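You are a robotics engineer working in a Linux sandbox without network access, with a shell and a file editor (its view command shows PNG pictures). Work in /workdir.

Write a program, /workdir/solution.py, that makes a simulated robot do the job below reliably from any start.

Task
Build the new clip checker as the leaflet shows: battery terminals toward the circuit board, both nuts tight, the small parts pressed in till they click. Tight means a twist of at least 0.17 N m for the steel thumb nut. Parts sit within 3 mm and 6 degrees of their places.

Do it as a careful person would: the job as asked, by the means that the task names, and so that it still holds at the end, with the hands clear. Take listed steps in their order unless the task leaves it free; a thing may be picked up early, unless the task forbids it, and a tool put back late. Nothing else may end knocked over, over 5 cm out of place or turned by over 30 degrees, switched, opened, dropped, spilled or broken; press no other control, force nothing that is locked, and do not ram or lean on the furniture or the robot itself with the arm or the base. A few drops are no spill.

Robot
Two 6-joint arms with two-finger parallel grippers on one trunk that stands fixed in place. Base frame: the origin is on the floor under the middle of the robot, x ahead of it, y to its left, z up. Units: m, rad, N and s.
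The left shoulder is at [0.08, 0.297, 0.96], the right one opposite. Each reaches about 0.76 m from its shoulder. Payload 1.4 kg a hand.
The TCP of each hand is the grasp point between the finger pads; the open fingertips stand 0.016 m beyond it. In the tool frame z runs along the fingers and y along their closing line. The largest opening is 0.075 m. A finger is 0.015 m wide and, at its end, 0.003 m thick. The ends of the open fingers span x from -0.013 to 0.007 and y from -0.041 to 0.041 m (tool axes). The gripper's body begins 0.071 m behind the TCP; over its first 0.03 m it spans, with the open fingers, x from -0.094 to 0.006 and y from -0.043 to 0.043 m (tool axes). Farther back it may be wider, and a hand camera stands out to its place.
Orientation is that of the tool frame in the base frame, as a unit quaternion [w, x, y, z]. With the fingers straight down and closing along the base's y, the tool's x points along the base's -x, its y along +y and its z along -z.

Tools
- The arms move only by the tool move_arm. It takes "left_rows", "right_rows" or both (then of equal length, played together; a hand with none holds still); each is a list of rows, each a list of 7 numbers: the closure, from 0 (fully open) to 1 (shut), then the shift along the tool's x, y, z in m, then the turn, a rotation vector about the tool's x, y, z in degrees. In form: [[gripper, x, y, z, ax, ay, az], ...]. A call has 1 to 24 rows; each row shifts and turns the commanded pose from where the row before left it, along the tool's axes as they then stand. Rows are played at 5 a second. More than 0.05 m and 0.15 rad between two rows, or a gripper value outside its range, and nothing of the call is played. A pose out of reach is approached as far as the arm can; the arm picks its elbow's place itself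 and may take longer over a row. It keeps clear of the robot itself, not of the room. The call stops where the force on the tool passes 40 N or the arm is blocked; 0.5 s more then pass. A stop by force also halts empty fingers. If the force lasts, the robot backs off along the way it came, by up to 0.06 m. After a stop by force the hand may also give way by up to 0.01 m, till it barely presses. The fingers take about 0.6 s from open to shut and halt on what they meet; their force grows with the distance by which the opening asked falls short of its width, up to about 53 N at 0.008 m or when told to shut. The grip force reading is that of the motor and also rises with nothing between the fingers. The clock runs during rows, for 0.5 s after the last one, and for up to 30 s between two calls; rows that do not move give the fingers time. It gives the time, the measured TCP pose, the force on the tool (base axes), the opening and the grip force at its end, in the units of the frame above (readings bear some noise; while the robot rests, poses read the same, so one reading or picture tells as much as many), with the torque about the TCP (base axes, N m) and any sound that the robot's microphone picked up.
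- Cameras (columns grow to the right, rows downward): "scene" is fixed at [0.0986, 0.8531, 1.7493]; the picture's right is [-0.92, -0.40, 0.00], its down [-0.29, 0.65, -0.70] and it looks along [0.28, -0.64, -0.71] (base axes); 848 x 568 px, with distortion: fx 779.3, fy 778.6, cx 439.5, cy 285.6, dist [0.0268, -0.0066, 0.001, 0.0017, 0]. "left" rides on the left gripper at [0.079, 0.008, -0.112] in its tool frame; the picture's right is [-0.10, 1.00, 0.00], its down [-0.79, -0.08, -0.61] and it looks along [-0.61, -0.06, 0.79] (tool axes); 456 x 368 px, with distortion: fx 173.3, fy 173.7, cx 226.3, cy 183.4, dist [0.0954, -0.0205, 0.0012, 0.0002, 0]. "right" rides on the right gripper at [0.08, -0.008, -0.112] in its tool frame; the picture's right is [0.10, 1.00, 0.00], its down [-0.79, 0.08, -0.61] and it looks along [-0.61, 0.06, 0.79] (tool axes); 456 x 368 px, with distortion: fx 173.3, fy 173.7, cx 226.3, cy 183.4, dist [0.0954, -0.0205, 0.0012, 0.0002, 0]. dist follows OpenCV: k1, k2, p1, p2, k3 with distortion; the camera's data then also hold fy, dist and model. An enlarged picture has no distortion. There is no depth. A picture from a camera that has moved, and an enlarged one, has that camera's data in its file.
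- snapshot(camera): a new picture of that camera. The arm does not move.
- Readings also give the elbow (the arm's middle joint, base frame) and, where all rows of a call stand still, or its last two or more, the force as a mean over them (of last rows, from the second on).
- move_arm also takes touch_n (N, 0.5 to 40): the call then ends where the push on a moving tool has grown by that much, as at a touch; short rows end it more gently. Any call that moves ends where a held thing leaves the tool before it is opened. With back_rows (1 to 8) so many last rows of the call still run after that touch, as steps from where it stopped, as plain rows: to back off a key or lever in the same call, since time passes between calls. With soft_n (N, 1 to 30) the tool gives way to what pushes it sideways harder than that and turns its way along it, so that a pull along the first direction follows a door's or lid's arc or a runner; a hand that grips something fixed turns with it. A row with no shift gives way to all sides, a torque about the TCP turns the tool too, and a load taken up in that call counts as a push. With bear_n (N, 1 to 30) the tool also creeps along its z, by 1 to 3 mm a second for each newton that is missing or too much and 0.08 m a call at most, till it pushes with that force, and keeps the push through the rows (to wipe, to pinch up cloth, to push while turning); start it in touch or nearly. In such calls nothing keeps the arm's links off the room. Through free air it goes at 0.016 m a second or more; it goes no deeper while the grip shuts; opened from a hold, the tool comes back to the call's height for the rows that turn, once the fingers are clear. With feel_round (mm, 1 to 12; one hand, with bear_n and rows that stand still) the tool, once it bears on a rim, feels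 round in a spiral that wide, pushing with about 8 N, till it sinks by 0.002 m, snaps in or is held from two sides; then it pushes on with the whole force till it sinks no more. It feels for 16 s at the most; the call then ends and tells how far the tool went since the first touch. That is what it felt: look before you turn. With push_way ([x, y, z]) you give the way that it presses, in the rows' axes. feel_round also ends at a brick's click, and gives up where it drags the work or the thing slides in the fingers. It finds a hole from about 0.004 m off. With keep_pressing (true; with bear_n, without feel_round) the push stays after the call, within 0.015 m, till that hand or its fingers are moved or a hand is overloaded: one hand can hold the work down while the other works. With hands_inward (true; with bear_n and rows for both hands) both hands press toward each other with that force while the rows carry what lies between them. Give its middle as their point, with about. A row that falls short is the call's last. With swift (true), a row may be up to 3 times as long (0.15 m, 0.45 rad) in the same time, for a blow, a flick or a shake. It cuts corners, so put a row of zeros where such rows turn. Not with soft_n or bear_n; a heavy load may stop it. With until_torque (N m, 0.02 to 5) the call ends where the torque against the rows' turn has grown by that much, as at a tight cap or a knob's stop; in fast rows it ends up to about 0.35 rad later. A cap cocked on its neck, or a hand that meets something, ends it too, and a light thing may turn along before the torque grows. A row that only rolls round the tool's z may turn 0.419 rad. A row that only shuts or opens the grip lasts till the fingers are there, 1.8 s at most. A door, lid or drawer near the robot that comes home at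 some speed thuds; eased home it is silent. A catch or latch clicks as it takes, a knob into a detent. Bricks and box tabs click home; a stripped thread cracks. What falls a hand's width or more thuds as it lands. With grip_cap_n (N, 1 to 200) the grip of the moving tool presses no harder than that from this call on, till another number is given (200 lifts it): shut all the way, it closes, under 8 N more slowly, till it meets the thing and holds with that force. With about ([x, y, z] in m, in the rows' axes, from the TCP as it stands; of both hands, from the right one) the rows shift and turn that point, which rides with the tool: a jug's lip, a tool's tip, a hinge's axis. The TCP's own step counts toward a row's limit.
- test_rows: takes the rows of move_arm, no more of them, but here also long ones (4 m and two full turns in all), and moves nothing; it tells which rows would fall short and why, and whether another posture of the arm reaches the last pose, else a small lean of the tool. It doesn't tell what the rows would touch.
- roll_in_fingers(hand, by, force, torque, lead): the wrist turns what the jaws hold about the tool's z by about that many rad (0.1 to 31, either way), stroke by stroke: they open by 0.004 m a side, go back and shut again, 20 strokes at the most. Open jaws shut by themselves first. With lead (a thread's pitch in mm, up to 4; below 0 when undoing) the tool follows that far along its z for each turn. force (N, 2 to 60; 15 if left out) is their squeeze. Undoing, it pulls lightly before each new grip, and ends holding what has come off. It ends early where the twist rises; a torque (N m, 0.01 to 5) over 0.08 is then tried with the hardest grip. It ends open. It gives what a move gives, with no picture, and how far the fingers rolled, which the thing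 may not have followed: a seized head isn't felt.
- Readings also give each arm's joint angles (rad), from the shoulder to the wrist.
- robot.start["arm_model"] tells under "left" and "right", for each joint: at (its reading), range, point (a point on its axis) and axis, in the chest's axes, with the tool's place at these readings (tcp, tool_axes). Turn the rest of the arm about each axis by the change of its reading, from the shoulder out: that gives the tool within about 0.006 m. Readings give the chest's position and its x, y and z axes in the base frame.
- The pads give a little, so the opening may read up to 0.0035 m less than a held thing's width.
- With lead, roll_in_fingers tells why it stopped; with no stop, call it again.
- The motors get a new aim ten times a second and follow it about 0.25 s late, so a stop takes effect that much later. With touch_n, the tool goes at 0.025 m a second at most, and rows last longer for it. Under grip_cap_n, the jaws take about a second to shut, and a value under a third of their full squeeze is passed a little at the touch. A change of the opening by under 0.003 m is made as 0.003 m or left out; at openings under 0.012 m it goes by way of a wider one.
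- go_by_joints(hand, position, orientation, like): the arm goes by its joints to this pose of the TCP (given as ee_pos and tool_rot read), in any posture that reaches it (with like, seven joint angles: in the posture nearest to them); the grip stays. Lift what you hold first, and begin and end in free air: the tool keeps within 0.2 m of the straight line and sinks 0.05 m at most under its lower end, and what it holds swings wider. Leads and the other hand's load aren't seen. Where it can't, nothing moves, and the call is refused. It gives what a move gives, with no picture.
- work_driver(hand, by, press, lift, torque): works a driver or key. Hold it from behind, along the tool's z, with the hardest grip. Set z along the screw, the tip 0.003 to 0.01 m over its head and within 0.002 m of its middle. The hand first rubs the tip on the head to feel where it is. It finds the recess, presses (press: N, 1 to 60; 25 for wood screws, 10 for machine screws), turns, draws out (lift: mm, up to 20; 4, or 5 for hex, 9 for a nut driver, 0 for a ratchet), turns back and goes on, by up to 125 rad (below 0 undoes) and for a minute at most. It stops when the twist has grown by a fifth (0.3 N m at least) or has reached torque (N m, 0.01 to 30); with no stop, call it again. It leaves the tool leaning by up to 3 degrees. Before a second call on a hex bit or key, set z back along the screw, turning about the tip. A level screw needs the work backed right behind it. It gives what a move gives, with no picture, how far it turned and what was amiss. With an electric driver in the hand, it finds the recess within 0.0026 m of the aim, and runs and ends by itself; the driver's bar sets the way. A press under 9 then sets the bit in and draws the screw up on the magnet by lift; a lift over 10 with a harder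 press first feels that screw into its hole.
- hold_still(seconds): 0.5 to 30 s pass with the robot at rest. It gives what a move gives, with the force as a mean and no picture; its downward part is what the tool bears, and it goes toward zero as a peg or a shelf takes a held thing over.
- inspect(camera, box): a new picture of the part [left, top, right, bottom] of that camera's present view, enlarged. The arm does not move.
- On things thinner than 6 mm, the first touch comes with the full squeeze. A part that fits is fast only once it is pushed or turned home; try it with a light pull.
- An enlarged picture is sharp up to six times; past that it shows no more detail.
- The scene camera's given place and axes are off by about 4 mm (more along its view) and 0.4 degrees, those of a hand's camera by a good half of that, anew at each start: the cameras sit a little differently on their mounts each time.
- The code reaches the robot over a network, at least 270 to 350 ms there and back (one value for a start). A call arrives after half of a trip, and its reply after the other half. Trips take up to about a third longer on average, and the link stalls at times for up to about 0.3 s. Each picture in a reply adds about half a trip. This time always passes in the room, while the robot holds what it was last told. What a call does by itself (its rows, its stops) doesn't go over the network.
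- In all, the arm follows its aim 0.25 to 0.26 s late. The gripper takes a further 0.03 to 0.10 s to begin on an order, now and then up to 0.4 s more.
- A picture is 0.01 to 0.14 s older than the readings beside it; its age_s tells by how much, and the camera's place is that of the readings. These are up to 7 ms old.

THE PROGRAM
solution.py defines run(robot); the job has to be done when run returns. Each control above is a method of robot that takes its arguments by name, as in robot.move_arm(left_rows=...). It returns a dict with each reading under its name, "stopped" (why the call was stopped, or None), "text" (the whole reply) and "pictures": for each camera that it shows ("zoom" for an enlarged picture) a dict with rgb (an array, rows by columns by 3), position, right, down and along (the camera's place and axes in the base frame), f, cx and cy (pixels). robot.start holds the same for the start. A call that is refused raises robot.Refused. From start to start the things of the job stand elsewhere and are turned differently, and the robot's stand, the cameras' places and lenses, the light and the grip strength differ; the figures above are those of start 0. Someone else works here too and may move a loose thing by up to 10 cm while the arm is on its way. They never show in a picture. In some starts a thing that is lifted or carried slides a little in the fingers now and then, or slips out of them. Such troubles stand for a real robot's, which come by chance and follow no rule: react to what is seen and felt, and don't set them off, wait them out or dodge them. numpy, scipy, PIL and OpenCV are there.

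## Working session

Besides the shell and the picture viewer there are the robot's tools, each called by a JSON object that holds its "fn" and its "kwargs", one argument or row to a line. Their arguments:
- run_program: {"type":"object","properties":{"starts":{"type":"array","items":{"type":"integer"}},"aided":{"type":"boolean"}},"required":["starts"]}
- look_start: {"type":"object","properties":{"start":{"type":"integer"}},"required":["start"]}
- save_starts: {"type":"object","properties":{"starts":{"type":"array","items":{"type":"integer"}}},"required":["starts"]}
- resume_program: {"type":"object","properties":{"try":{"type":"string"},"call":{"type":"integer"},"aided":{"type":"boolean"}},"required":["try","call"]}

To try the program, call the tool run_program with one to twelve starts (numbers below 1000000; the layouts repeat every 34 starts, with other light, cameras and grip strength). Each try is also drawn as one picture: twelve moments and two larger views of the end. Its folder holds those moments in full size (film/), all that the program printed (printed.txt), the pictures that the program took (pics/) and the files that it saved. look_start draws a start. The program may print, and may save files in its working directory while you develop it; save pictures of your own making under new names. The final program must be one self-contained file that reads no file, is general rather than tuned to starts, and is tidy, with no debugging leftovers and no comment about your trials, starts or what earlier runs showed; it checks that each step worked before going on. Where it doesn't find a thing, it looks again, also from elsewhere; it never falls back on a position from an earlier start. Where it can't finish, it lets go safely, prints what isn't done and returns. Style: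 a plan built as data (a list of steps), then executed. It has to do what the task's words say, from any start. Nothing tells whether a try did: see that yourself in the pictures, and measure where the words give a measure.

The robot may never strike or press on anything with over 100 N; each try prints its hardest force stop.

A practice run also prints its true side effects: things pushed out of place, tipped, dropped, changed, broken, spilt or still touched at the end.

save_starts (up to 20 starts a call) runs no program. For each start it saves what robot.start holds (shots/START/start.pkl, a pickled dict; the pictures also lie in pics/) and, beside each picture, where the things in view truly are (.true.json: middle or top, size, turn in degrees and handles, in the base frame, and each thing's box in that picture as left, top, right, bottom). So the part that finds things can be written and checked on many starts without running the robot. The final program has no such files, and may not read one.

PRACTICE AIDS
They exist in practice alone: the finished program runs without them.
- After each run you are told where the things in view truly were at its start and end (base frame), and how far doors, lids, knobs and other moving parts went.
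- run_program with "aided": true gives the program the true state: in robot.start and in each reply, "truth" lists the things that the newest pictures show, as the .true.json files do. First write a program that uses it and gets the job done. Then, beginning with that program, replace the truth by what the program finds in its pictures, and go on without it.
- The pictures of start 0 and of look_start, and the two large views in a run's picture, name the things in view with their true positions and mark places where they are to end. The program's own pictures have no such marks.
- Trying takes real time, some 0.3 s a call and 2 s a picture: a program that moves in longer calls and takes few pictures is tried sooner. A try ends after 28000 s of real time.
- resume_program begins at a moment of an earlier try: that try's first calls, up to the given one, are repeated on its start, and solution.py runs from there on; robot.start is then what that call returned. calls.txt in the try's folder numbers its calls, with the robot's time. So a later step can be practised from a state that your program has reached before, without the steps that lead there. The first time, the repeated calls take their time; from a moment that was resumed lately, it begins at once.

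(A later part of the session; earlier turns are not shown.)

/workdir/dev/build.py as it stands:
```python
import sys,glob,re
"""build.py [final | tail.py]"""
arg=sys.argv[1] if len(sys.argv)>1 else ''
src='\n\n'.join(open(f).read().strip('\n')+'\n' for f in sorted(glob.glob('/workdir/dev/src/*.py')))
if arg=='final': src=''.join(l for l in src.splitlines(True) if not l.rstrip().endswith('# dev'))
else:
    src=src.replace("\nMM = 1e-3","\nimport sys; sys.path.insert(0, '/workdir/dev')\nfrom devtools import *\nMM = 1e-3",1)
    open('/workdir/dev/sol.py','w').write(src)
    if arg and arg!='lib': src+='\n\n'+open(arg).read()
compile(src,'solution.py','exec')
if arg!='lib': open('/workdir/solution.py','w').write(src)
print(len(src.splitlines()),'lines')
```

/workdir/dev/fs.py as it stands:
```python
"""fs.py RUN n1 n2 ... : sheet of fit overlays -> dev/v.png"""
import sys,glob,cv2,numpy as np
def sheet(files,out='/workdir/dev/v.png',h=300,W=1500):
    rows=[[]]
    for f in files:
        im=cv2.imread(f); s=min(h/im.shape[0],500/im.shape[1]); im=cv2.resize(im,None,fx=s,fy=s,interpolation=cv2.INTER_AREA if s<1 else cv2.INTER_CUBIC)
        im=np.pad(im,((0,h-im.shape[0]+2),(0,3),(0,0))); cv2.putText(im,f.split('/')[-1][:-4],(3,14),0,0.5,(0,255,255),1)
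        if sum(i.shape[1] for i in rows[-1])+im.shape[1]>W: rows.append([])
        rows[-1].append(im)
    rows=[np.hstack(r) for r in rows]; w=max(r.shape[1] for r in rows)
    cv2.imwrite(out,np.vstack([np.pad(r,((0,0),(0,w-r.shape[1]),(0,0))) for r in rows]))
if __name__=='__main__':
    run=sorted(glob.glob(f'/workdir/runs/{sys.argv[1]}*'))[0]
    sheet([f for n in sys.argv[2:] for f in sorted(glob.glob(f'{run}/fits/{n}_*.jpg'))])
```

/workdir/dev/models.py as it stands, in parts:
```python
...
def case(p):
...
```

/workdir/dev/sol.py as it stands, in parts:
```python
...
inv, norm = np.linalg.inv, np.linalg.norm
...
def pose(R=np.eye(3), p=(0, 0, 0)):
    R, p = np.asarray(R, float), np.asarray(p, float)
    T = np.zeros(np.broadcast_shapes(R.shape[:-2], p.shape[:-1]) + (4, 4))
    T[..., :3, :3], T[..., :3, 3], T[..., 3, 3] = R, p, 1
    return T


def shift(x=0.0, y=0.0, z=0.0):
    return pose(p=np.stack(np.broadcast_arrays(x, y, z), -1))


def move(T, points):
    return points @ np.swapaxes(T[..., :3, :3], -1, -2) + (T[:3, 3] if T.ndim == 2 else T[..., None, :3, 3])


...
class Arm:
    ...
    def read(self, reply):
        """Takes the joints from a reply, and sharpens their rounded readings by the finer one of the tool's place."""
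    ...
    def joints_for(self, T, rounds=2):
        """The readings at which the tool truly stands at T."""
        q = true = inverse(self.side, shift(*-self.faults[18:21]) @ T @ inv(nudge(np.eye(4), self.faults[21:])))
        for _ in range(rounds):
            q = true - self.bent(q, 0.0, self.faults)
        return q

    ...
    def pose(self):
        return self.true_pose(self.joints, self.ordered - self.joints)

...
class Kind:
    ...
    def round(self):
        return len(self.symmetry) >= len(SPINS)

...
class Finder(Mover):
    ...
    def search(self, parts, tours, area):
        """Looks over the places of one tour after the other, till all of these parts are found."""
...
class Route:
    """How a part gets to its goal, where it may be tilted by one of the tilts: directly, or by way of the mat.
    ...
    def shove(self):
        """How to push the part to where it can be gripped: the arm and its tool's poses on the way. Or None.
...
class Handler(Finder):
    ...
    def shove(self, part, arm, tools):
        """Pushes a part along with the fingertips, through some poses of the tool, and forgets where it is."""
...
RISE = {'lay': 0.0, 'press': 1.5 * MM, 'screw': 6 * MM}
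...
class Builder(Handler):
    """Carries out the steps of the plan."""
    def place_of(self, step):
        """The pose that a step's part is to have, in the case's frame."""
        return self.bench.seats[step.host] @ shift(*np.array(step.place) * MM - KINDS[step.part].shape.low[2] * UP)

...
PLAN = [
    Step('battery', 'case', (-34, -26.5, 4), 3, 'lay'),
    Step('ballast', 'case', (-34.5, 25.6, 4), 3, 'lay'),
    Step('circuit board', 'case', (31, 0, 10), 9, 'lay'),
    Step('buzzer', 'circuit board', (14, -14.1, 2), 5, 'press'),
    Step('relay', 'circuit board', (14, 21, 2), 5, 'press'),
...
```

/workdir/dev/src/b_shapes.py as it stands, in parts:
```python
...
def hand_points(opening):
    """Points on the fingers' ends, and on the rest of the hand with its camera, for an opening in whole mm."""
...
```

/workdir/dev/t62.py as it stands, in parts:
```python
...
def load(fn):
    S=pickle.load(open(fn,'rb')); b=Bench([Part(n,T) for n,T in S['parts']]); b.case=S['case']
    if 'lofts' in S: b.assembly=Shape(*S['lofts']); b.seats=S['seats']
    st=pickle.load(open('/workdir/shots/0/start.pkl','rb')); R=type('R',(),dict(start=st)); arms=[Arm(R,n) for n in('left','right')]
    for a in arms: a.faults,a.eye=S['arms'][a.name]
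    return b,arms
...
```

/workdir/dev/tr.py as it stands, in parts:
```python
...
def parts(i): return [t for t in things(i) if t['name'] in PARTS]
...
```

```bash
cd /workdir; cat > dev/t86.py <<'E'
import re,glob,sys,numpy as np
rows=[]
for run in sorted(glob.glob('/workdir/runs/03[5-8]_start*')):
    try: L=open(run+'/log.txt').read().split('\n')
    except: continue
    step=None; cur=None; held=False; snap=False; at=None; low=None
    for l in L:
        m=re.search(r'STEP (\d+) ([a-z ]+) cpu',l)
        if m: step=m[2]
        if 'give True' in l: held=True
        if 'measure' in l or 'TROUBLE' in l: held=False
        if 'heard: snap' in l: snap=True
        m=re.search(r' lower \[([^\]]*)\]',l)
        if m: low=np.array(m[1].split(),float)
        m=re.search(r'press (\d+) \[([^\]]*)\] \[([^\]]*)\] F \[([^\]]*)\] lag \[([^\]]*)\]',l)
        if m:
            if m[1]=='8': cur=dict(run=run[-11:],step=step,held=held,low=low,seq=[],snap=False); rows.append(cur)
            cur['seq'].append((int(m[1]),np.array(m[2].split(),float),np.array(m[5].split(),float))); cur['snap']=snap; snap=False
if __name__=='__main__':
  for ok in (True,False):
    print('SNAP' if ok else 'FAIL')
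    for r in rows:
        if 'lens' in r['step'] and not r['held'] and r['snap']==ok:
            print(r['run'],r['step'][:3],'touch',r['low'].round(0),' '.join(f"{f}:({x[0]-r['low'][0]:.0f},{x[1]-r['low'][1]:.0f},{x[2]-r['low'][2]:.0f})" for f,x,lag in r['seq'][:6:1] if f in(12,20,28) or f==r['seq'][-1][0]),'lag4/5',r['seq'][min(1,len(r['seq'])-1)][2][3:5])
E
python3 dev/t86.py
```

```text
SNAP
035_start12 gre touch [ 1.  0. -2.] 12:(-2,-2,-3) 20:(-2,-3,-5) 28:(-5,-1,-8) lag4/5 [-0.  0.]
035_start12 ora touch [ 1.  2. -1.] 12:(-1,-1,-5) lag4/5 [ 0.05 -0.01]
/035_start2 red touch [ 0. -1. -1.] 12:(1,0,-3) 20:(-2,-2,-4) 28:(-3,1,-7) lag4/5 [0.01 0.  ]
/035_start2 red touch [ 1.  0. -0.] 12:(-1,-1,-3) lag4/5 [ 0.   -0.01]
/035_start3 red touch [ 1.  0. -1.] 12:(-1,1,-1) 20:(-1,2,-3) lag4/5 [0.01 0.01]
/035_start5 red touch [-0. -1. -1.] 12:(-1,2,-4) lag4/5 [0.06 0.01]
/035_start5 gre touch [ 1.  0. -1.] 12:(-3,-2,-4) 16:(15,-5,-11) lag4/5 [ 0.11 -0.02]
/035_start5 ora touch [ 1. -1. -1.] 12:(-4,-0,-5) 20:(2,-2,0) lag4/5 [ 0.1  -0.02]
/035_start9 red touch [ 1. -0. -1.] 12:(-1,0,-2) 20:(-0,2,-4) lag4/5 [-0.   -0.01]
/035_start9 gre touch [ 2. -0. -0.] 12:(-1,-0,-2) 16:(-1,2,-4) lag4/5 [0.01 0.  ]
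/035_start9 ora touch [ 0.  0. -1.] 12:(-0,2,-2) 16:(-2,1,-4) lag4/5 [0.03 0.01]
/036_start0 red touch [ 1. -1.  0.] 12:(0,3,-2) 20:(-2,1,-4) lag4/5 [ 0.01 -0.  ]
/036_start0 gre touch [ 1. -1. -0.] 12:(-3,-1,-2) 20:(-3,0,-4) 28:(-4,2,-8) lag4/5 [0.03 0.01]
/036_start0 ora touch [ 0. -1.  0.] 12:(-2,1,-3) 16:(-2,2,-4) lag4/5 [ 0.04 -0.02]
/036_start1 ora touch [ 2. -1. -0.] 12:(-3,3,-4) 16:(-3,0,-6) lag4/5 [ 0.04 -0.  ]
036_start11 red touch [ 0. -1. -1.] 12:(-2,-0,-1) 20:(-3,1,-3) lag4/5 [ 0.01 -0.01]
036_start11 gre touch [ 0.  0. -1.] 12:(-2,-1,-2) lag4/5 [ 0.01 -0.01]
036_start11 ora touch [ 0. -1. -0.] 12:(-2,1,-1) 16:(-2,3,-3) lag4/5 [0.02 0.  ]
/036_start6 red touch [ 1. -0.  0.] 12:(-2,-1,-3) 16:(-2,0,-4) lag4/5 [ 0.03 -0.  ]
/036_start6 gre touch [0. 0. 0.] 12:(-3,0,-3) 20:(-3,5,-6) 24:(-5,3,-8) lag4/5 [0.08 0.03]
/036_start6 ora touch [-0. -1.  6.] 8:(-10,-2,-11) lag4/5 [ 0.06 -0.01]
/036_start8 ora touch [-0.  0. -1.] 12:(-2,-1,-1) 20:(-3,-0,-3) 28:(-4,2,-7) lag4/5 [ 0.01 -0.01]
037_start14 red touch [ 1. -0. -1.] 12:(-1,1,-3) 16:(-2,2,-5) lag4/5 [0.02 0.  ]
037_start14 gre touch [ 2.  1. -1.] 12:(-3,0,-3) 16:(-4,-2,-5) lag4/5 [ 0.04 -0.01]
037_start17 red touch [ 2. -1.  1.] 12:(-1,1,-5) lag4/5 [0.03 0.  ]
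037_start17 gre touch [ 1. -1.  1.] 12:(-3,1,-4) 16:(-3,0,-7) lag4/5 [0.05 0.  ]
037_start17 ora touch [0. 0. 0.] 12:(-3,-1,-5) 16:(-3,-2,-7) lag4/5 [ 0.07 -0.03]
037_start18 red touch [-0. -1. -1.] 12:(-0,-1,-2) 20:(-3,-3,-4) 28:(-3,-0,-8) lag4/5 [-0.    0.01]
037_start18 gre touch [ 1. -1. -0.] 12:(-1,1,-2) 20:(-1,1,-5) lag4/5 [ 0.02 -0.01]
037_start18 ora touch [ 1. -1. -0.] 12:(-1,1,-3) lag4/5 [ 0.02 -0.01]
037_start19 red touch [ 0. -1.  1.] 12:(-1,1,-2) 16:(-1,3,-4) lag4/5 [ 0.01 -0.  ]
038_start14 gre touch [ 1. -0. -1.] 12:(-2,0,-4) 16:(-2,2,-6) lag4/5 [ 0.02 -0.04]
038_start14 ora touch [ 1. -0. -1.] 12:(-2,-2,-4) 16:(-2,-0,-7) lag4/5 [0.07 0.01]
038_start36 red touch [ 0. -0.  0.] 12:(-4,-2,-2) 20:(-5,-2,-4) 28:(-6,-0,-7) lag4/5 [-0.01  0.  ]
038_start37 red touch [-0. -1. -0.] 12:(0,2,-2) 16:(-1,1,-3) lag4/5 [-0.01  0.01]
038_start37 ora touch [ 1. -0.  1.] 12:(-1,1,-2) 20:(-1,2,-4) lag4/5 [0.   0.01]
038_start39 red touch [ 0.  0. -1.] 12:(-1,1,-3) 20:(-3,2,-7) lag4/5 [0.04 0.04]
038_start39 gre touch [ 0. -1.  0.] 12:(-2,1,-4) 20:(-4,1,-9) 28:(15,-6,-13) lag4/5 [ 0.09 -0.01]
038_start39 ora touch [ 1. -0. -0.] 12:(-0,3,-5) 20:(7,0,-1) 24:(13,-3,-14) lag4/5 [ 0.12 -0.03]
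038_start43 red touch [ 1. -1.  0.] 12:(-0,2,-2) 16:(-0,2,-4) lag4/5 [-0.01 -0.  ]
038_start43 gre touch [0. 2. 0.] 12:(-2,-1,-3) 20:(-2,2,-5) lag4/5 [0.02 0.  ]
038_start43 ora touch [1. 0. 0.] 12:(0,2,-4) 20:(-1,2,-6) 24:(-3,3,-8) lag4/5 [ 0.05 -0.01]
FAIL
035_start12 ora touch [ 2.  1. -1.] 12:(0,-0,-4) 20:(-1,-0,-6) 28:(-3,-0,-9) lag4/5 [0.02 0.02]
/035_start5 gre touch [ 0. -0. -1.] 12:(-3,-2,-6) 20:(-4,0,-8) 28:(9,-10,-12) lag4/5 [0.08 0.02]
/035_start5 ora touch [ 2.  0. -0.] 12:(3,-5,-16) lag4/5 [0.17 0.03]
/035_start9 ora touch [-0. -1.  1.] 12:(-0,-1,-3) 20:(1,3,-5) 28:(-3,2,-8) lag4/5 [ 0.05 -0.01]
/036_start0 red touch [ 1. -0. -0.] 12:(-1,1,-2) 20:(-4,0,-4) 28:(-5,0,-6) lag4/5 [ 0.01 -0.  ]
/036_start0 ora touch [ 2.  1. -0.] 12:(-1,-0,-2) 20:(-4,-2,-5) 28:(-6,-2,-8) lag4/5 [0.04 0.02]
036_start11 gre touch [ 1. -0.  0.] 12:(-1,0,-2) 20:(-2,0,-2) 28:(-3,1,-4) lag4/5 [ 0.01 -0.01]
/036_start6 gre touch [ 1. -0. -0.] 12:(-1,1,-3) 20:(-3,-0,-6) 28:(-5,2,-8) lag4/5 [ 0.08 -0.03]
/036_start6 ora touch [-0. -1.  5.] 8:(-9,6,-10) lag4/5 [ 0.06 -0.  ]
/036_start8 ora touch [ 1. -1.  0.] 12:(-3,-0,-3) 20:(-3,0,-4) 28:(-6,1,-8) lag4/5 [0.01 0.  ]
037_start14 red touch [ 1. -1. -0.] 12:(-2,1,-3) 20:(-2,2,-6) 28:(-3,4,-9) lag4/5 [ 0.02 -0.02]
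037_start17 ora touch [ 2.  1. -2.] 12:(4,3,-18) lag4/5 [ 0.15 -0.  ]
037_start18 red touch [ 0. -1. -0.] 12:(-2,1,-3) 20:(-3,2,-4) 28:(-5,3,-8) lag4/5 [-0.   -0.01]
037_start18 red touch [ 1. -0. -0.] 12:(-2,1,-2) 20:(-1,2,-5) 28:(-4,4,-11) lag4/5 [ 0.01 -0.01]
038_start14 gre touch [ 1. -0. -1.] 12:(-2,0,-4) 20:(-5,-0,-7) 28:(-5,2,-10) lag4/5 [ 0.04 -0.01]
038_start14 gre touch [ 1.  1. -1.] 12:(-5,-1,-4) 20:(-5,-2,-6) 28:(-6,0,-9) lag4/5 [0.02 0.01]
038_start14 gre touch [ 0.  0. -0.] 12:(-2,2,-4) 20:(-3,2,-7) 28:(-4,4,-10) lag4/5 [0.03 0.01]
038_start14 ora touch [ 1. -1. -1.] 12:(-3,1,-5) 20:(-6,1,-8) 28:(-7,2,-11) lag4/5 [ 0.07 -0.02]
038_start14 ora touch [ 1.  0. -1.] 12:(-3,1,-4) 20:(-4,4,-8) 28:(-6,3,-11) lag4/5 [0.06 0.03]
038_start14 ora touch [ 0. -0.  0.] 12:(-3,1,-4) 20:(-4,3,-8) 28:(-5,3,-9) lag4/5 [ 0.05 -0.  ]
038_start14 ora touch [ 1. -0.  0.] 12:(-3,1,-5) 20:(-7,1,-10) 28:(-8,3,-12) lag4/5 [ 0.05 -0.04]
038_start36 red touch [ 0. -1. -0.] 12:(-1,0,-2) 20:(-2,0,-4) 28:(-4,2,-7) lag4/5 [-0.01  0.  ]
038_start36 red touch [ 1. -1.  0.] 12:(-3,-2,-3) 20:(-4,-1,-5) 28:(-5,1,-8) lag4/5 [ 0.   -0.01]
038_start39 red touch [2. 1. 0.] 12:(-3,2,-4) 20:(-4,1,-7) 28:(-6,1,-10) lag4/5 [0.1  0.01]
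038_start39 red touch [ 0. -0.  1.] 12:(-3,5,-5) 20:(-6,3,-8) 28:(-7,4,-10) lag4/5 [ 0.07 -0.02]
038_start39 gre touch [ 2. -1. -1.] 12:(2,-4,-17) lag4/5 [0.14 0.01]
038_start39 ora touch [ 2. -1.  1.] 12:(-0,-2,-12) lag4/5 [0.13 0.02]
```

```bash
cd /workdir; awk '/SHOVE/{n++} n>=1' runs/038_start39/log.txt | grep "SHOVE\|shove \|TEXT\|TROUBLE the\|orange lens pics" | sed -e 's/  */ /g' | awk '/SHOVE/{if(s)print s; s=$0; next} /shove/{gsub(/\[/," ");gsub(/\]/," "); s=s" |"sprintf("%.0f,%.0f,%.0f",$4,$5,$6); next} /TEXT/{s=s" "substr($0,15,110)} END{print s}' | cut -c1-330
```

```text
[3332s c1563] SHOVE orange lens left cost 35.5719 lean 47.0 way [ 18.76 113.46 0. ] TEXT ['stops so far: 6'] None TEXT ['stops so far: 6'] None TEXT ['stops so far: 6'] None TEXT ['stops so far: 6'] None TEXT ['stops so far: 6'] None TEXT ['stops so far: 6'] None TEXT ['stops so far: 6'] None TEXT ['stops so far: 6'] None |1,-0,
[3446s c1619] SHOVE orange lens left cost 31.0691 lean 46.9656 way [ 19.07 113.41 0. ] TEXT ['stops so far: 6'] None TEXT ['stops so far: 6'] None TEXT ['stops so far: 6'] None TEXT ['stops so far: 6'] None TEXT ['stops so far: 6'] None TEXT ['stops so far: 6'] None TEXT ['stops so far: 6'] None TEXT ['stops so far: 6'] None |0,
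[3678s c1719] SHOVE orange lens left cost 32.3169 lean 30.2409 way [ 14.65 114.06 0. ] TEXT ['stops so far: 6'] None TEXT ['stops so far: 6'] None TEXT ['stops so far: 6'] None TEXT ['stops so far: 6'] None TEXT ['stops so far: 6'] None TEXT ['stops so far: 6'] None |0,-1,1 TEXT ['stops so far: 6'] None TEXT ['stops so far: 6'] 
[3912s c1822] SHOVE orange lens left cost 35.5373 lean 35.5313 way [ 23.38 148.17 0. ] TEXT ['stops so far: 6'] None TEXT ['stops so far: 6'] None TEXT ['stops so far: 6'] None TEXT ['stops so far: 6'] None TEXT ['stops so far: 6'] None |1,-0,1 TEXT ['stops so far: 6'] None |0,-1,0 TEXT ['stops so far: 6'] None |1,0,-1 TEXT ['st
[4137s c1922] SHOVE orange lens left cost 33.5388 lean 44.8942 way [ 19.88 119.62 0. ] TEXT ['stops so far: 6'] None TEXT ['stops so far: 6'] None TEXT ['stops so far: 6'] None TEXT ['stops so far: 6'] None TEXT ['stops so far: 6'] None TEXT ['stops so far: 6'] None TEXT ['stops so far: 6'] None TEXT ['stops so far: 6'] None |1,
[4238s c1972] SHOVE orange lens left cost 37.2872 lean 30.7316 way [ 21.78 148.41 0. ] TEXT ['stops so far: 6'] None TEXT ['stops so far: 6'] None TEXT ['stops so far: 6'] None TEXT ['stops so far: 6'] None TEXT ['stops so far: 6'] None TEXT ['stops so far: 6'] None TEXT ['stops so far: 6'] None |0,0,0 TEXT ['stops so far: 6'] N
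[4488s c2081] SHOVE orange lens left cost 27.6686 lean 38.8877 way [ 17.25 120.03 0. ] TEXT ['stops so far: 6'] None TEXT ['stops so far: 6'] None TEXT ['stops so far: 6'] None TEXT ['stops so far: 6'] None TEXT ['stops so far: 6'] None TEXT ['stops so far: 6'] None TEXT ['stops so far: 6'] None TEXT ['stops so far: 6'] None |0,
[4626s c2146] SHOVE orange lens left cost 36.1301 lean 49.1866 way [ 13.6 114.19 0. ] TEXT ['stops so far: 6'] None TEXT ['stops so far: 6'] None TEXT ['stops so far: 6'] None TEXT ['stops so far: 6'] None TEXT ['stops so far: 6'] None TEXT ['stops so far: 6'] None TEXT ['stops so far: 6'] None TEXT ['stops so far: 6'] None TEXT
[4739s c2197] SHOVE orange lens left cost 35.8704 lean 50.7265 way [ 17.66 119.97 0. ] TEXT ['stops so far: 6'] None TEXT ['stops so far: 6'] None TEXT ['stops so far: 6'] None TEXT ['stops so far: 6'] None TEXT ['stops so far: 6'] None TEXT ['stops so far: 6'] None TEXT ['stops so far: 6'] None TEXT ['stops so far: 6'] None |-0
[5090s c2352] SHOVE orange lens left cost 23.0479 lean 39.6685 way [ 6.11 86.05 0. ] TEXT ['stops so far: 6'] None TEXT ['stops so far: 6'] None TEXT ['stops so far: 6'] None TEXT ['stops so far: 6'] None TEXT ['stops so far: 6'] None TEXT ['stops so far: 6'] None |-0,-0,-1 TEXT ['stops so far: 6'] None |1,1,0 TEXT ['stops so fa
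[5409s c2487] SHOVE orange lens left cost 24.0386 lean 40.7607 way [ 6.82 100.64 0. ] TEXT ['stops so far: 6'] None TEXT ['stops so far: 6'] None TEXT ['stops so far: 6'] None TEXT ['stops so far: 6'] None TEXT ['stops so far: 6'] None TEXT ['stops so far: 6'] None |1,1,-0 TEXT ['stops so far: 6'] None TEXT ['stops so far: 6'] N
```

```bash
cd /workdir; python3 dev/fs.py 038_start39 230 232 250 258; ls runs/038_start39 runs/038_start39/state
```

```text
runs/038_start39:
calls.txt
film
film.png
fits
log.txt
pics
printed.txt
seen
solution.py
state

runs/038_start39/state:
0.pkl
1.pkl
10.pkl
11.pkl
12.pkl
13.pkl
14.pkl
2.pkl
3.pkl
4.pkl
5.pkl
6.pkl
7.pkl
8.pkl
9.pkl
```

View /workdir/dev/v.png

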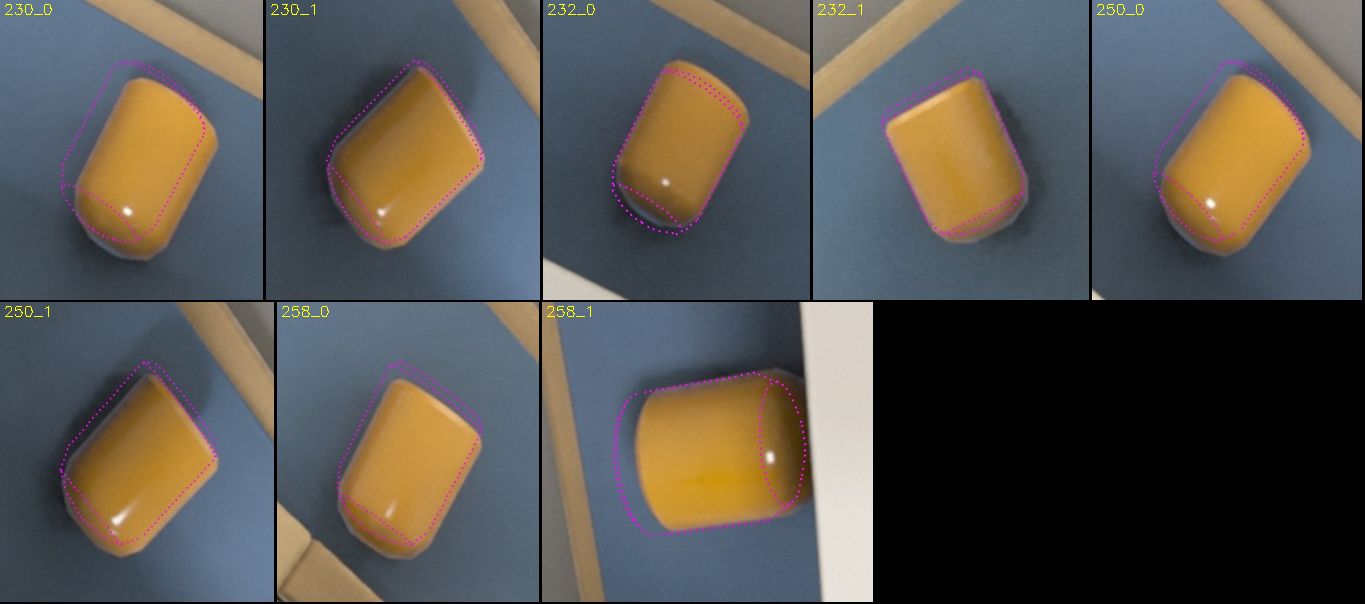

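```bash
cd /workdir; awk '/SHOVE/{n++} n>=1' runs/038_start39/log.txt | grep -v "stops so far: 6'\] None" | grep "SHOVE\|shove \|TEXT\|fit.* case" | sed -e 's/  */ /g' | awk '/SHOVE/{if(s)print s; s=$1" lean "$10; next} /shove/{gsub(/\[/," ");gsub(/\]/," "); s=s" |"sprintf("%.0f,%.0f,%.0f",$4,$5,$6); next} /TEXT/{s=s" "substr($0,15,110)} /case/{if(!seen[s]++ && length(s)<30){sub(/.*share/,"share"); s=s" "$0}} END{print s}' | cut -c1-300 | head -12; cat > dev/t87.py <<'E'
from t62 import *
b,arms=load('/workdir/runs/038_start39/state/13.pkl'); F=Builder.__new__(Builder); F.bench=b
part=b.parts[0]; print(part.name,move(inv(b.case),part.pose[:3,3])*1e3,part.pose[:3,2],b.case[:3,3],[a.faults[18:21]*1e3 for a in arms])
step=PLAN[13]; goal=shift(z=RISE['press'])@b.case@F.place_of(step)
for k in range(4):
    r=Route(arms,b,part,goal,(3,),0); s=r.shove()
    if not s: print('none'); break
    arm,tools=s; e=move(tools[0],hand_points(6)[0]); low=e[np.argsort(e[:,2])[:4]]
    print(arm.name,r.cost,'lowest',((low-part.pose[:3,3])*1e3).round(1).tolist(),'z',tools[0][:3,2].round(2),'y',tools[0][:3,1].round(2),arm.joints_for(tools[0]),arm.joints_for(tools[-1]))
    part.failed.append((arm,tools[0]))
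E
cd dev; python3 build.py lib; python3 t87.py
```

```text
[3332s lean 47.0 share 0.47 len 412 at [558.7 33.5 750.2] tilt 0.6 moved [ 0.49 1.85 0.54 -0.12 0.58 0.01] |1,-0,1 |1,0,2 |0,0,1 |-1,1,-1 |-1,-1,-1 |1,1,0 |2,2,2 |-1,1,-1 |-0,-1,0 |-0,-1,2 |0,-0,1 |-0,0,-0
[3446s lean 46.9656 |0,1,-2 |2,-0,2 |-0,-0,1 |0,-1,0 |1,0,2 |-0,-1,-1 |0,-0,1 |-0,-0,-1 |-0,-1,-1 |1,1,-1 |0,-1,-1 |0,-0,-0
[3678s lean 30.2409 |0,-1,1 |2,-1,2 |-0,-1,2 |0,1,2 |-1,-1,2 |0,-1,-0 |-0,-0,-1 |-0,1,-2 |-1,-1,-1 |-0,-0,-1 |-1,-1,-1 |1,-0,0
[3912s lean 35.5313 |1,-0,1 |0,-1,0 |1,0,-1 |-1,-1,-2 |1,0,1 |0,1,-1 |-1,-1,-1 |0,1,2 |1,0,-1 |-1,0,-2 |0,-0,-2 |-1,2,-2 |-0,0,-0 |-1,0,-1 |1,-0,1
[4137s lean 44.8942 |1,-1,5 |1,0,0 |2,0,3 |-1,-0,-0 |-1,0,-0 |-2,-0,-5 |1,-0,0 |-1,-0,-1 |0,-1,-2 |-0,0,-2 |-0,0,1 |-9,1,-15
[4238s lean 30.7316 |0,0,0 |1,-1,1 |1,-1,1 |-0,0,1 |1,-0,-0 |0,-1,0 |-1,0,0 |-1,0,-1 |-1,1,-2 |-0,0,0 |1,-0,1 |-1,0,-0 |1,1,-0 |1,1,2 |-1,0,-0
[4488s lean 38.8877 share 0.34 len 519 at [555.6 34.8 752.2] tilt 0.6 moved [-2.55 3.16 2.47 0.56 0.01 0.96] |0,-1,-1 |1,-0,0 |-0,-0,1 |0,-1,-1 |0,1,-1 |-0,1,-1 |-1,1,-0 |0,0,1 |-0,0,1 |-1,-0,-0 |1,0,2 |1,3,1 |-1,-1,-2
[4626s lean 49.1866 |0,-1,1 |2,3,1 |-1,0,2 |-0,-1,0 |-0,-0,-1 |-1,-0,-0 |0,1,0 |-0,1,0 |-0,0,-0 |0,-0,-0 |1,1,1 |-0,1,-2
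[4739s lean 50.7265 share 0.37 len 455 at [559.6 31.7 748.9] tilt 0.3 moved [ 1.38 0.09 -0.83 -0.21 -0.23 0.14] |-0,3,-2 |-1,1,0 |-0,1,1 |1,2,1 |-1,-0,2 |-1,-1,-2 |0,-1,2 |0,-0,2 |0,1,1 |-1,1,-2 |-1,0,-1 |-1,-0,-1 |0,0,0
[5090s lean 39.6685 share 0.47 len 518 at [559.2 34.8 749.9] tilt 0.6 moved [ 1.03 3.17 0.16 -0.55 -0.16 0.12] |-0,-0,-1 |1,1,0 |1,1,0 |-1,-0,-1 |-1,0,-1 |2,-1,6
[5409s lean 40.7607 |1,1,-0 |2,-2,2 |1,-0,2 |-0,-2,4 |0,-2,4 |-0,0,3 |3,-1,5 TEXT ['stops so far: 7', 'stopped in row 3 (left hand): the arm was blocked (hand on something outside); the c TEXT ['heard: snap', 'stops so far: 8', 'stopped in row 10 (left hand): the arm was blocked (hand on something T
2266 lines
orange lens [ 8.03 86.65  6.99] [-0.99  0.16  0.  ] [0.56 0.03 0.75] [array([4.14, 6.37, 0.16]), array([ 4.6 , 11.18, -1.34])]
left 35.57188704525169 lowest [[-1.2, -3.7, 5.0], [1.2, -2.3, 5.0], [9.2, 2.3, 5.0], [6.7, 0.9, 5.0]] z [ 0.37 -0.63 -0.68] y [0.87 0.5  0.  ] [ 0.35  1.32  0.66  0.46  1.09 -0.47] [ 0.15  1.28  0.74  0.53  0.97 -0.66]
left 36.661214996390314 lowest [[2.9, -7.2, 5.0], [2.9, -4.2, 5.1], [2.9, -1.2, 5.2], [2.9, 1.8, 5.3]] z [ 0.5   0.03 -0.87] y [-0.87  0.02 -0.5 ] [0.46 1.28 0.7  0.69 1.83 2.01] [0.25 1.13 1.01 0.49 1.73 1.82]
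left 38.21531471282019 lowest [[4.6, 4.2, 5.0], [3.5, 1.4, 5.2], [2.5, -1.5, 5.4], [1.5, -4.3, 5.6]] z [ 0.45 -0.23 -0.86] y [-0.83  0.26 -0.5 ] [0.37 1.3  0.69 0.62 1.53 1.67] [0.16 1.22 0.85 0.55 1.42 1.49]
left 38.36414881524959 lowest [[8.6, 2.0, 5.0], [6.2, 0.5, 5.3], [0.9, -2.8, 6.0], [-1.5, -4.4, 6.3]] z [ 0.35 -0.69 -0.63] y [ 0.84  0.53 -0.11] [ 0.32  1.32  0.69  0.4   1.01 -0.36] [ 0.12  1.31  0.69  0.53  0.89 -0.56]
```

```bash
cd /workdir/dev; wc -l src/*; cat src/j_building*
```

```text
    90 src/a_geometry.py
   136 src/b_shapes.py
   253 src/c_pictures.py
   311 src/d_arm.py
   253 src/e_bench.py
   103 src/f_moving.py
   384 src/g_finding.py
   297 src/h_grips.py
   169 src/i_handling.py
   203 src/j_building.py
    46 src/k_plan.py
  2245 total
# ---------------------------------------------------------------- Fitting the parts

# How far above its place a part rests before it is fixed in each way.
RISE = {'lay': 0.0, 'press': 1.5 * MM, 'screw': 6 * MM}
PECKS = np.array([(0, 0), (1, 0.3), (-0.7, 0.8), (-0.3, -1), (0.8, -0.9), (0, 0)]) * MM
ASIDES = np.array([(0, 0, 0), (0, 60, 0), (0, -60, 0), (-60, 0, 0), (60, 0, 30), (-40, 80, 30), (-40, -80, 30)]) * MM
NUT_TORQUE, PITCH = 0.24, 1 * MM


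class Builder(Handler):
    """Carries out the steps of the plan."""

    def place_of(self, step):
        """The pose that a step's part is to have, in the case's frame."""
        return self.bench.seats[step.host] @ shift(*np.array(step.place) * MM - KINDS[step.part].shape.low[2] * UP)

    def sits(self, step, part, rise, slack=1.0):
        """Whether a part sits straight in its place, or above it by no more than rise."""
        goal = self.bench.case @ self.place_of(step)
        miss = offset(goal, part.kind.nearest(part.pose, goal))
        tilt = slack * (2.5 if step.fixing == 'lay' else 7) * DEG + np.clip(-miss[2] / (20 * MM), 0, 2 * DEG)
        height = rise + slack * max(1.4, 0.18 * step.depth) * MM
        return norm(miss[:2]) < 2.7 * MM and miss[2] < height and norm(miss[3:]) < tilt

    def sight_case_past(self, part, grip, T, radius):
        """The case's pose as seen while the part hovers over the pose T, or beside it if it hides the case."""
        arm, fits = grip.arm, []
        ahead = rot(2, np.arctan2(*(T @ grip.seat)[1::-1, 0]))
        for aside in ASIDES @ ahead.T:
            there = shift(*aside) @ T
            if not aside.any() or arm.leeway(shift(z=HOVER) @ there @ grip.seat) > 0.03:
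                self.hover(part, grip, there)
                fits += filter(None, [self.spot_case(arm, T[:3, 3], radius, self.bench.case, part)])
            if fits and fits[-1].length > PLAIN_VIEW:
                break
        if aside.any():
            self.hover(part, grip, T)
        return best_of(fits).pose if fits else self.bench.case

    def insert(self, step, part, grip, T):
        """Lowers the held part to the pose T, anew if it lands on a rim. Gives the tool's pose there."""
        arm, seat, reach = grip.arm, inv(self.bench.case) @ T, 0.04 + 0.7 * part.kind.shape.radius
        case = first_seen = self.sight_case_past(part, grip, T, reach)
        depth, highest = step.depth * MM - RISE[step.fixing], 0
        for k, aside in enumerate(PECKS):
            arm.glide(shift(z=depth + 7 * MM) @ case @ seat @ grip.seat, 5 * MM)
            self.sight_held(part, grip)
            case = self.sight_case(arm, T[:3, 3], reach, first_seen, part)
            tool, foot = case @ seat @ grip.seat, move(inv(grip.seat), part.kind.shape.low[2] * UP)
            arm.settle(shift(*aside, depth + 4.5 * MM) @ tool, 0.8 * MM, foot, 10)
            if norm(arm.miss(shift(*aside) @ tool, foot)[:2]) > 3 * MM:
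                break
            height = arm.lower(shift(*aside) @ tool, 3 * MM, foot)
            trace('  lowered', height * 1e3, 'miss', arm.miss(tool, foot) * 1e3)  # dev
            if height < max((2.6 + 0.3 * k) * MM, 0.22 * depth, highest - depth + 1 * MM):
                return tool
            highest = max(highest, height)
        part.failed.append((arm, T @ grip.seat))
        raise Trouble(f'the {part.name} does not go into its place')

    @staticmethod
    def press(arm, tool, point, most):
        """Pushes down harder and harder, till something snaps or the tool slides off."""
        start = arm.miss(tool, point)[2]
        for force in range(8, most + 1, 4):
            if arm.snapped or start - arm.miss(tool, point)[2] > (5 + 0.35 * force) * MM:
                break
            with suppress(Trouble):
                arm.bear(force, tool, point)
            trace('    press', force, arm.miss(tool, point) * 1e3, offset(tool, arm.pose)[3:] / DEG, 'F', arm.force, 'lag', arm.ordered - arm.joints)  # dev

    def bring(self, step, part):
        """Takes a part to its place, or to where it can be gripped better. Tells whether it snapped in."""
        goal = shift(z=RISE[step.fixing]) @ self.bench.case @ self.place_of(step)
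        doubtful = step.fixing != 'lay' and self.bench.over_case(part.pose[:3, 3])
        route = Route(self.arms, self.bench, part, goal, (4, 8) if step.depth < 4 else (3,), 50 * doubtful)
        grip = route.take(1.5 * MM) or route.take(0)
        shove = grip is None and not self.bench.over_case(part.pose[:3, 3]) and route.shove()
        if shove:
            trace('SHOVE', part.name, shove[0].name, 'cost', route.cost, 'lean', np.arccos(-shove[1][0, 2, 2]) / DEG, 'way', (shove[1][-1] - shove[1][0])[:3, 3] * 1e3)  # dev
            self.shove(part, *shove)
            return False
        grip = grip or route.take(-1.5 * MM) or route.take(-3 * MM) or route.take(-4.5 * MM)
        if grip is None:
            part.lose()
            part.last = part.last if self.bench.over_case(part.last) else None
            raise Trouble(f'there is no way to bring the {part.name} to its place')
        arm = grip.arm
        trace('ROUTE', part.name, arm.name, 'cost', route.cost, route.parts, 'direct', route.aim is not None, 'lean', np.arccos(min(-grip.origin[2, 2], 1)) / DEG, 'opening', grip.opening, 'tip', move(grip.seat, FINGERTIP * UP) * 1e3)  # dev
        arm.sounds = []
        try:
            self.pick(part, grip)
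            T, final, opening = route.give(grip)
            trace('  give', final, T[:3, 3] * 1e3, 'tilt', np.arccos(min(abs(T[2, 2]), 1)) / DEG, 'lean', np.arccos(-(T @ grip.seat)[2, 2]) / DEG, 'opening', opening, 'q', arm.joints_for(T @ grip.seat))  # dev
            if not final:
                self.put_aside(part, grip, T, opening)
                if doubtful:
                    part.lose()
                return False
            tool = self.insert(step, part, grip, T)
            foot = move(inv(grip.seat), part.kind.shape.low[2] * UP)
            if step.fixing == 'press':
                arm.shut(200)
                self.press(arm, tool, foot, 20 if wrist_lever(arm, tool, foot) < 0.06 else 0)
            self.let_go(part, grip, opening)
        except Trouble:
            self.give_up_grip(part, grip)
            raise
        if step.fixing == 'press' and arm.snapped:
            return True
        self.measure(part, goal)
        return False

    def push_home(self, part, most):
        """Presses a part that stands in its socket with the fingertips. Tells whether it snapped in."""
        arm, tool, point = pushing_pose(self.arms, self.bench.relief(part), part)
        part.failed.append((arm, tool))
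        tool = self.approach(part, arm, tool, part.kind.fingertip_gap + 2 * MM, 20 * MM)
        arm.sounds = []
        with suppress(Trouble):
            arm.glide(raised(tool, 6 * MM), 5 * MM)
            arm.settle(raised(tool, 6 * MM), 1 * MM, point)
            if arm.lower(tool, 5 * MM, point) > -5 * MM:
                self.press(arm, tool, point, most)
            arm.bear(0, arm.pose, point)
        self.back_off(arm)
        if not arm.snapped:
            self.measure(part, part.pose)
        return arm.snapped

    def screw_down(self, step, part):
        """Turns a nut that sits on its stud, stroke by stroke. Tells whether it is down and tight."""
        goal = self.bench.case @ self.place_of(step)
        arm, seats = longest_stroke(self.arms, self.bench.relief(part), goal)
        turns, opening, stops = (len(seats) - 1) * STROKE_STEP / 360, NUT_WIDTH + 11 * MM, 0
        T = part.pose = shift(z=part.pose[2, 3] - goal[2, 3]) @ goal
        trace('STROKE', arm.name, turns * 360, 'lean', np.arccos(-seats[0][2, 2]) / DEG)  # dev
        self.travel(arm, arm.joints_for(raised(T @ seats[0])))
        arm.open_to(opening)
        T = pose(goal[:3, :3], self.sight_part(arm, part, T)[:3, 3])
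        arm.glide(raised(T @ seats[0], 16 * MM))
        arm.settle(raised(T @ seats[0], 16 * MM), 1.5 * MM)
        arm.glide(T @ seats[0], 4 * MM)
        for _ in range(int(7 / turns) + 4):
            arm.settle(T @ seats[0], 1.5 * MM, tries=3)
            arm.shut(200)
            if abs(arm.opening - NUT_WIDTH + 2 * MM) > 3 * MM:
                raise Trouble('the fingers miss the nut')
            path = arm.joints_for(shift(z=np.linspace(0, -turns * PITCH - 1 * MM, len(seats))) @ T @ seats)
            stops = stops + 1 if arm.twist(path[1:], NUT_TORQUE) else 0
            trace('  stroke', stops, 'miss', offset(T @ seats[-1], arm.pose) / deviation(1, 1), 'F', arm.force, 'M', arm.moment)  # dev
            arm.open_to(opening)
            if stops == 2:
                break
            arm.sweep(np.r_[[arm.ordered], path[np.argmin(norm(path - arm.joints, axis=1))::-1]])
            T = shift(z=-turns * PITCH * (not stops)) @ T
            seen = self.spot_part(arm, part, T)
            if seen is not None and norm((seen - T)[:3, 3]) < 8 * MM:
                T = shift(*(seen - T)[:3, 3] / 3) @ T
        arm.glide(raised(arm.pose))
        self.measure(part, shift(z=min(T[2, 3] - goal[2, 3], RISE['screw']) * (stops < 2)) @ goal)
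        return stops == 2 and self.sits(step, part, 1 * MM)

    def choose(self, step):
        """The loose part for a step: one that is known to lie near its place, if there is a choice."""
        goal = self.bench.case @ self.place_of(step)
        return min((part for part in self.bench.parts if part.name == step.part),
                   key=lambda part: np.inf if part.pose is None else norm((part.pose - goal)[:3, 3]))

    def carry_out(self, step):
        """Works on a step from whatever the cameras show, till its part is fixed in its place."""
        part, done, slack, tries = self.choose(step), False, 1.0, 0
        for _ in range(30):
            try:
                if part.pose is None:
                    self.find_again(part, self.bench.case @ self.place_of(step))
                if tries > 2 or not self.sits(step, part, RISE[step.fixing] * 1.3, slack):
                    slack, tries = min(slack + 0.35 * self.bench.over_case(part.pose[:3, 3]), 2), 0
                    done = self.bring(step, part)
                elif step.fixing == 'press':
                    tries += 1
                    done = self.push_home(part, 28 if tries == 1 else 36)
                    if part.kind.deceptive and not done and (tries > 2 or self.sits(step, part, -0.7 * MM)):
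                        part.pose = part.pose @ pose(UPSIDE_DOWN)
                else:
                    done = step.fixing == 'lay' or self.screw_down(step, part)
            except Trouble as trouble:
                print(f'{step.part}: {trouble}')
                trace('TROUBLE', trouble)  # dev
                self.back_off(self.active)
            if done:
                self.bench.build_in(part, self.place_of(step))
                return
        raise Hopeless(f'the {step.part} does not get fixed in its place')

    def withdraw(self):
        """Takes the hands clear of the work."""
        if self.active is not None:
            with suppress(Trouble, Hopeless):
                self.back_off(self.active)
                self.activate(None)
                for arm in self.arms:
                    arm.jump(arm.home)
```

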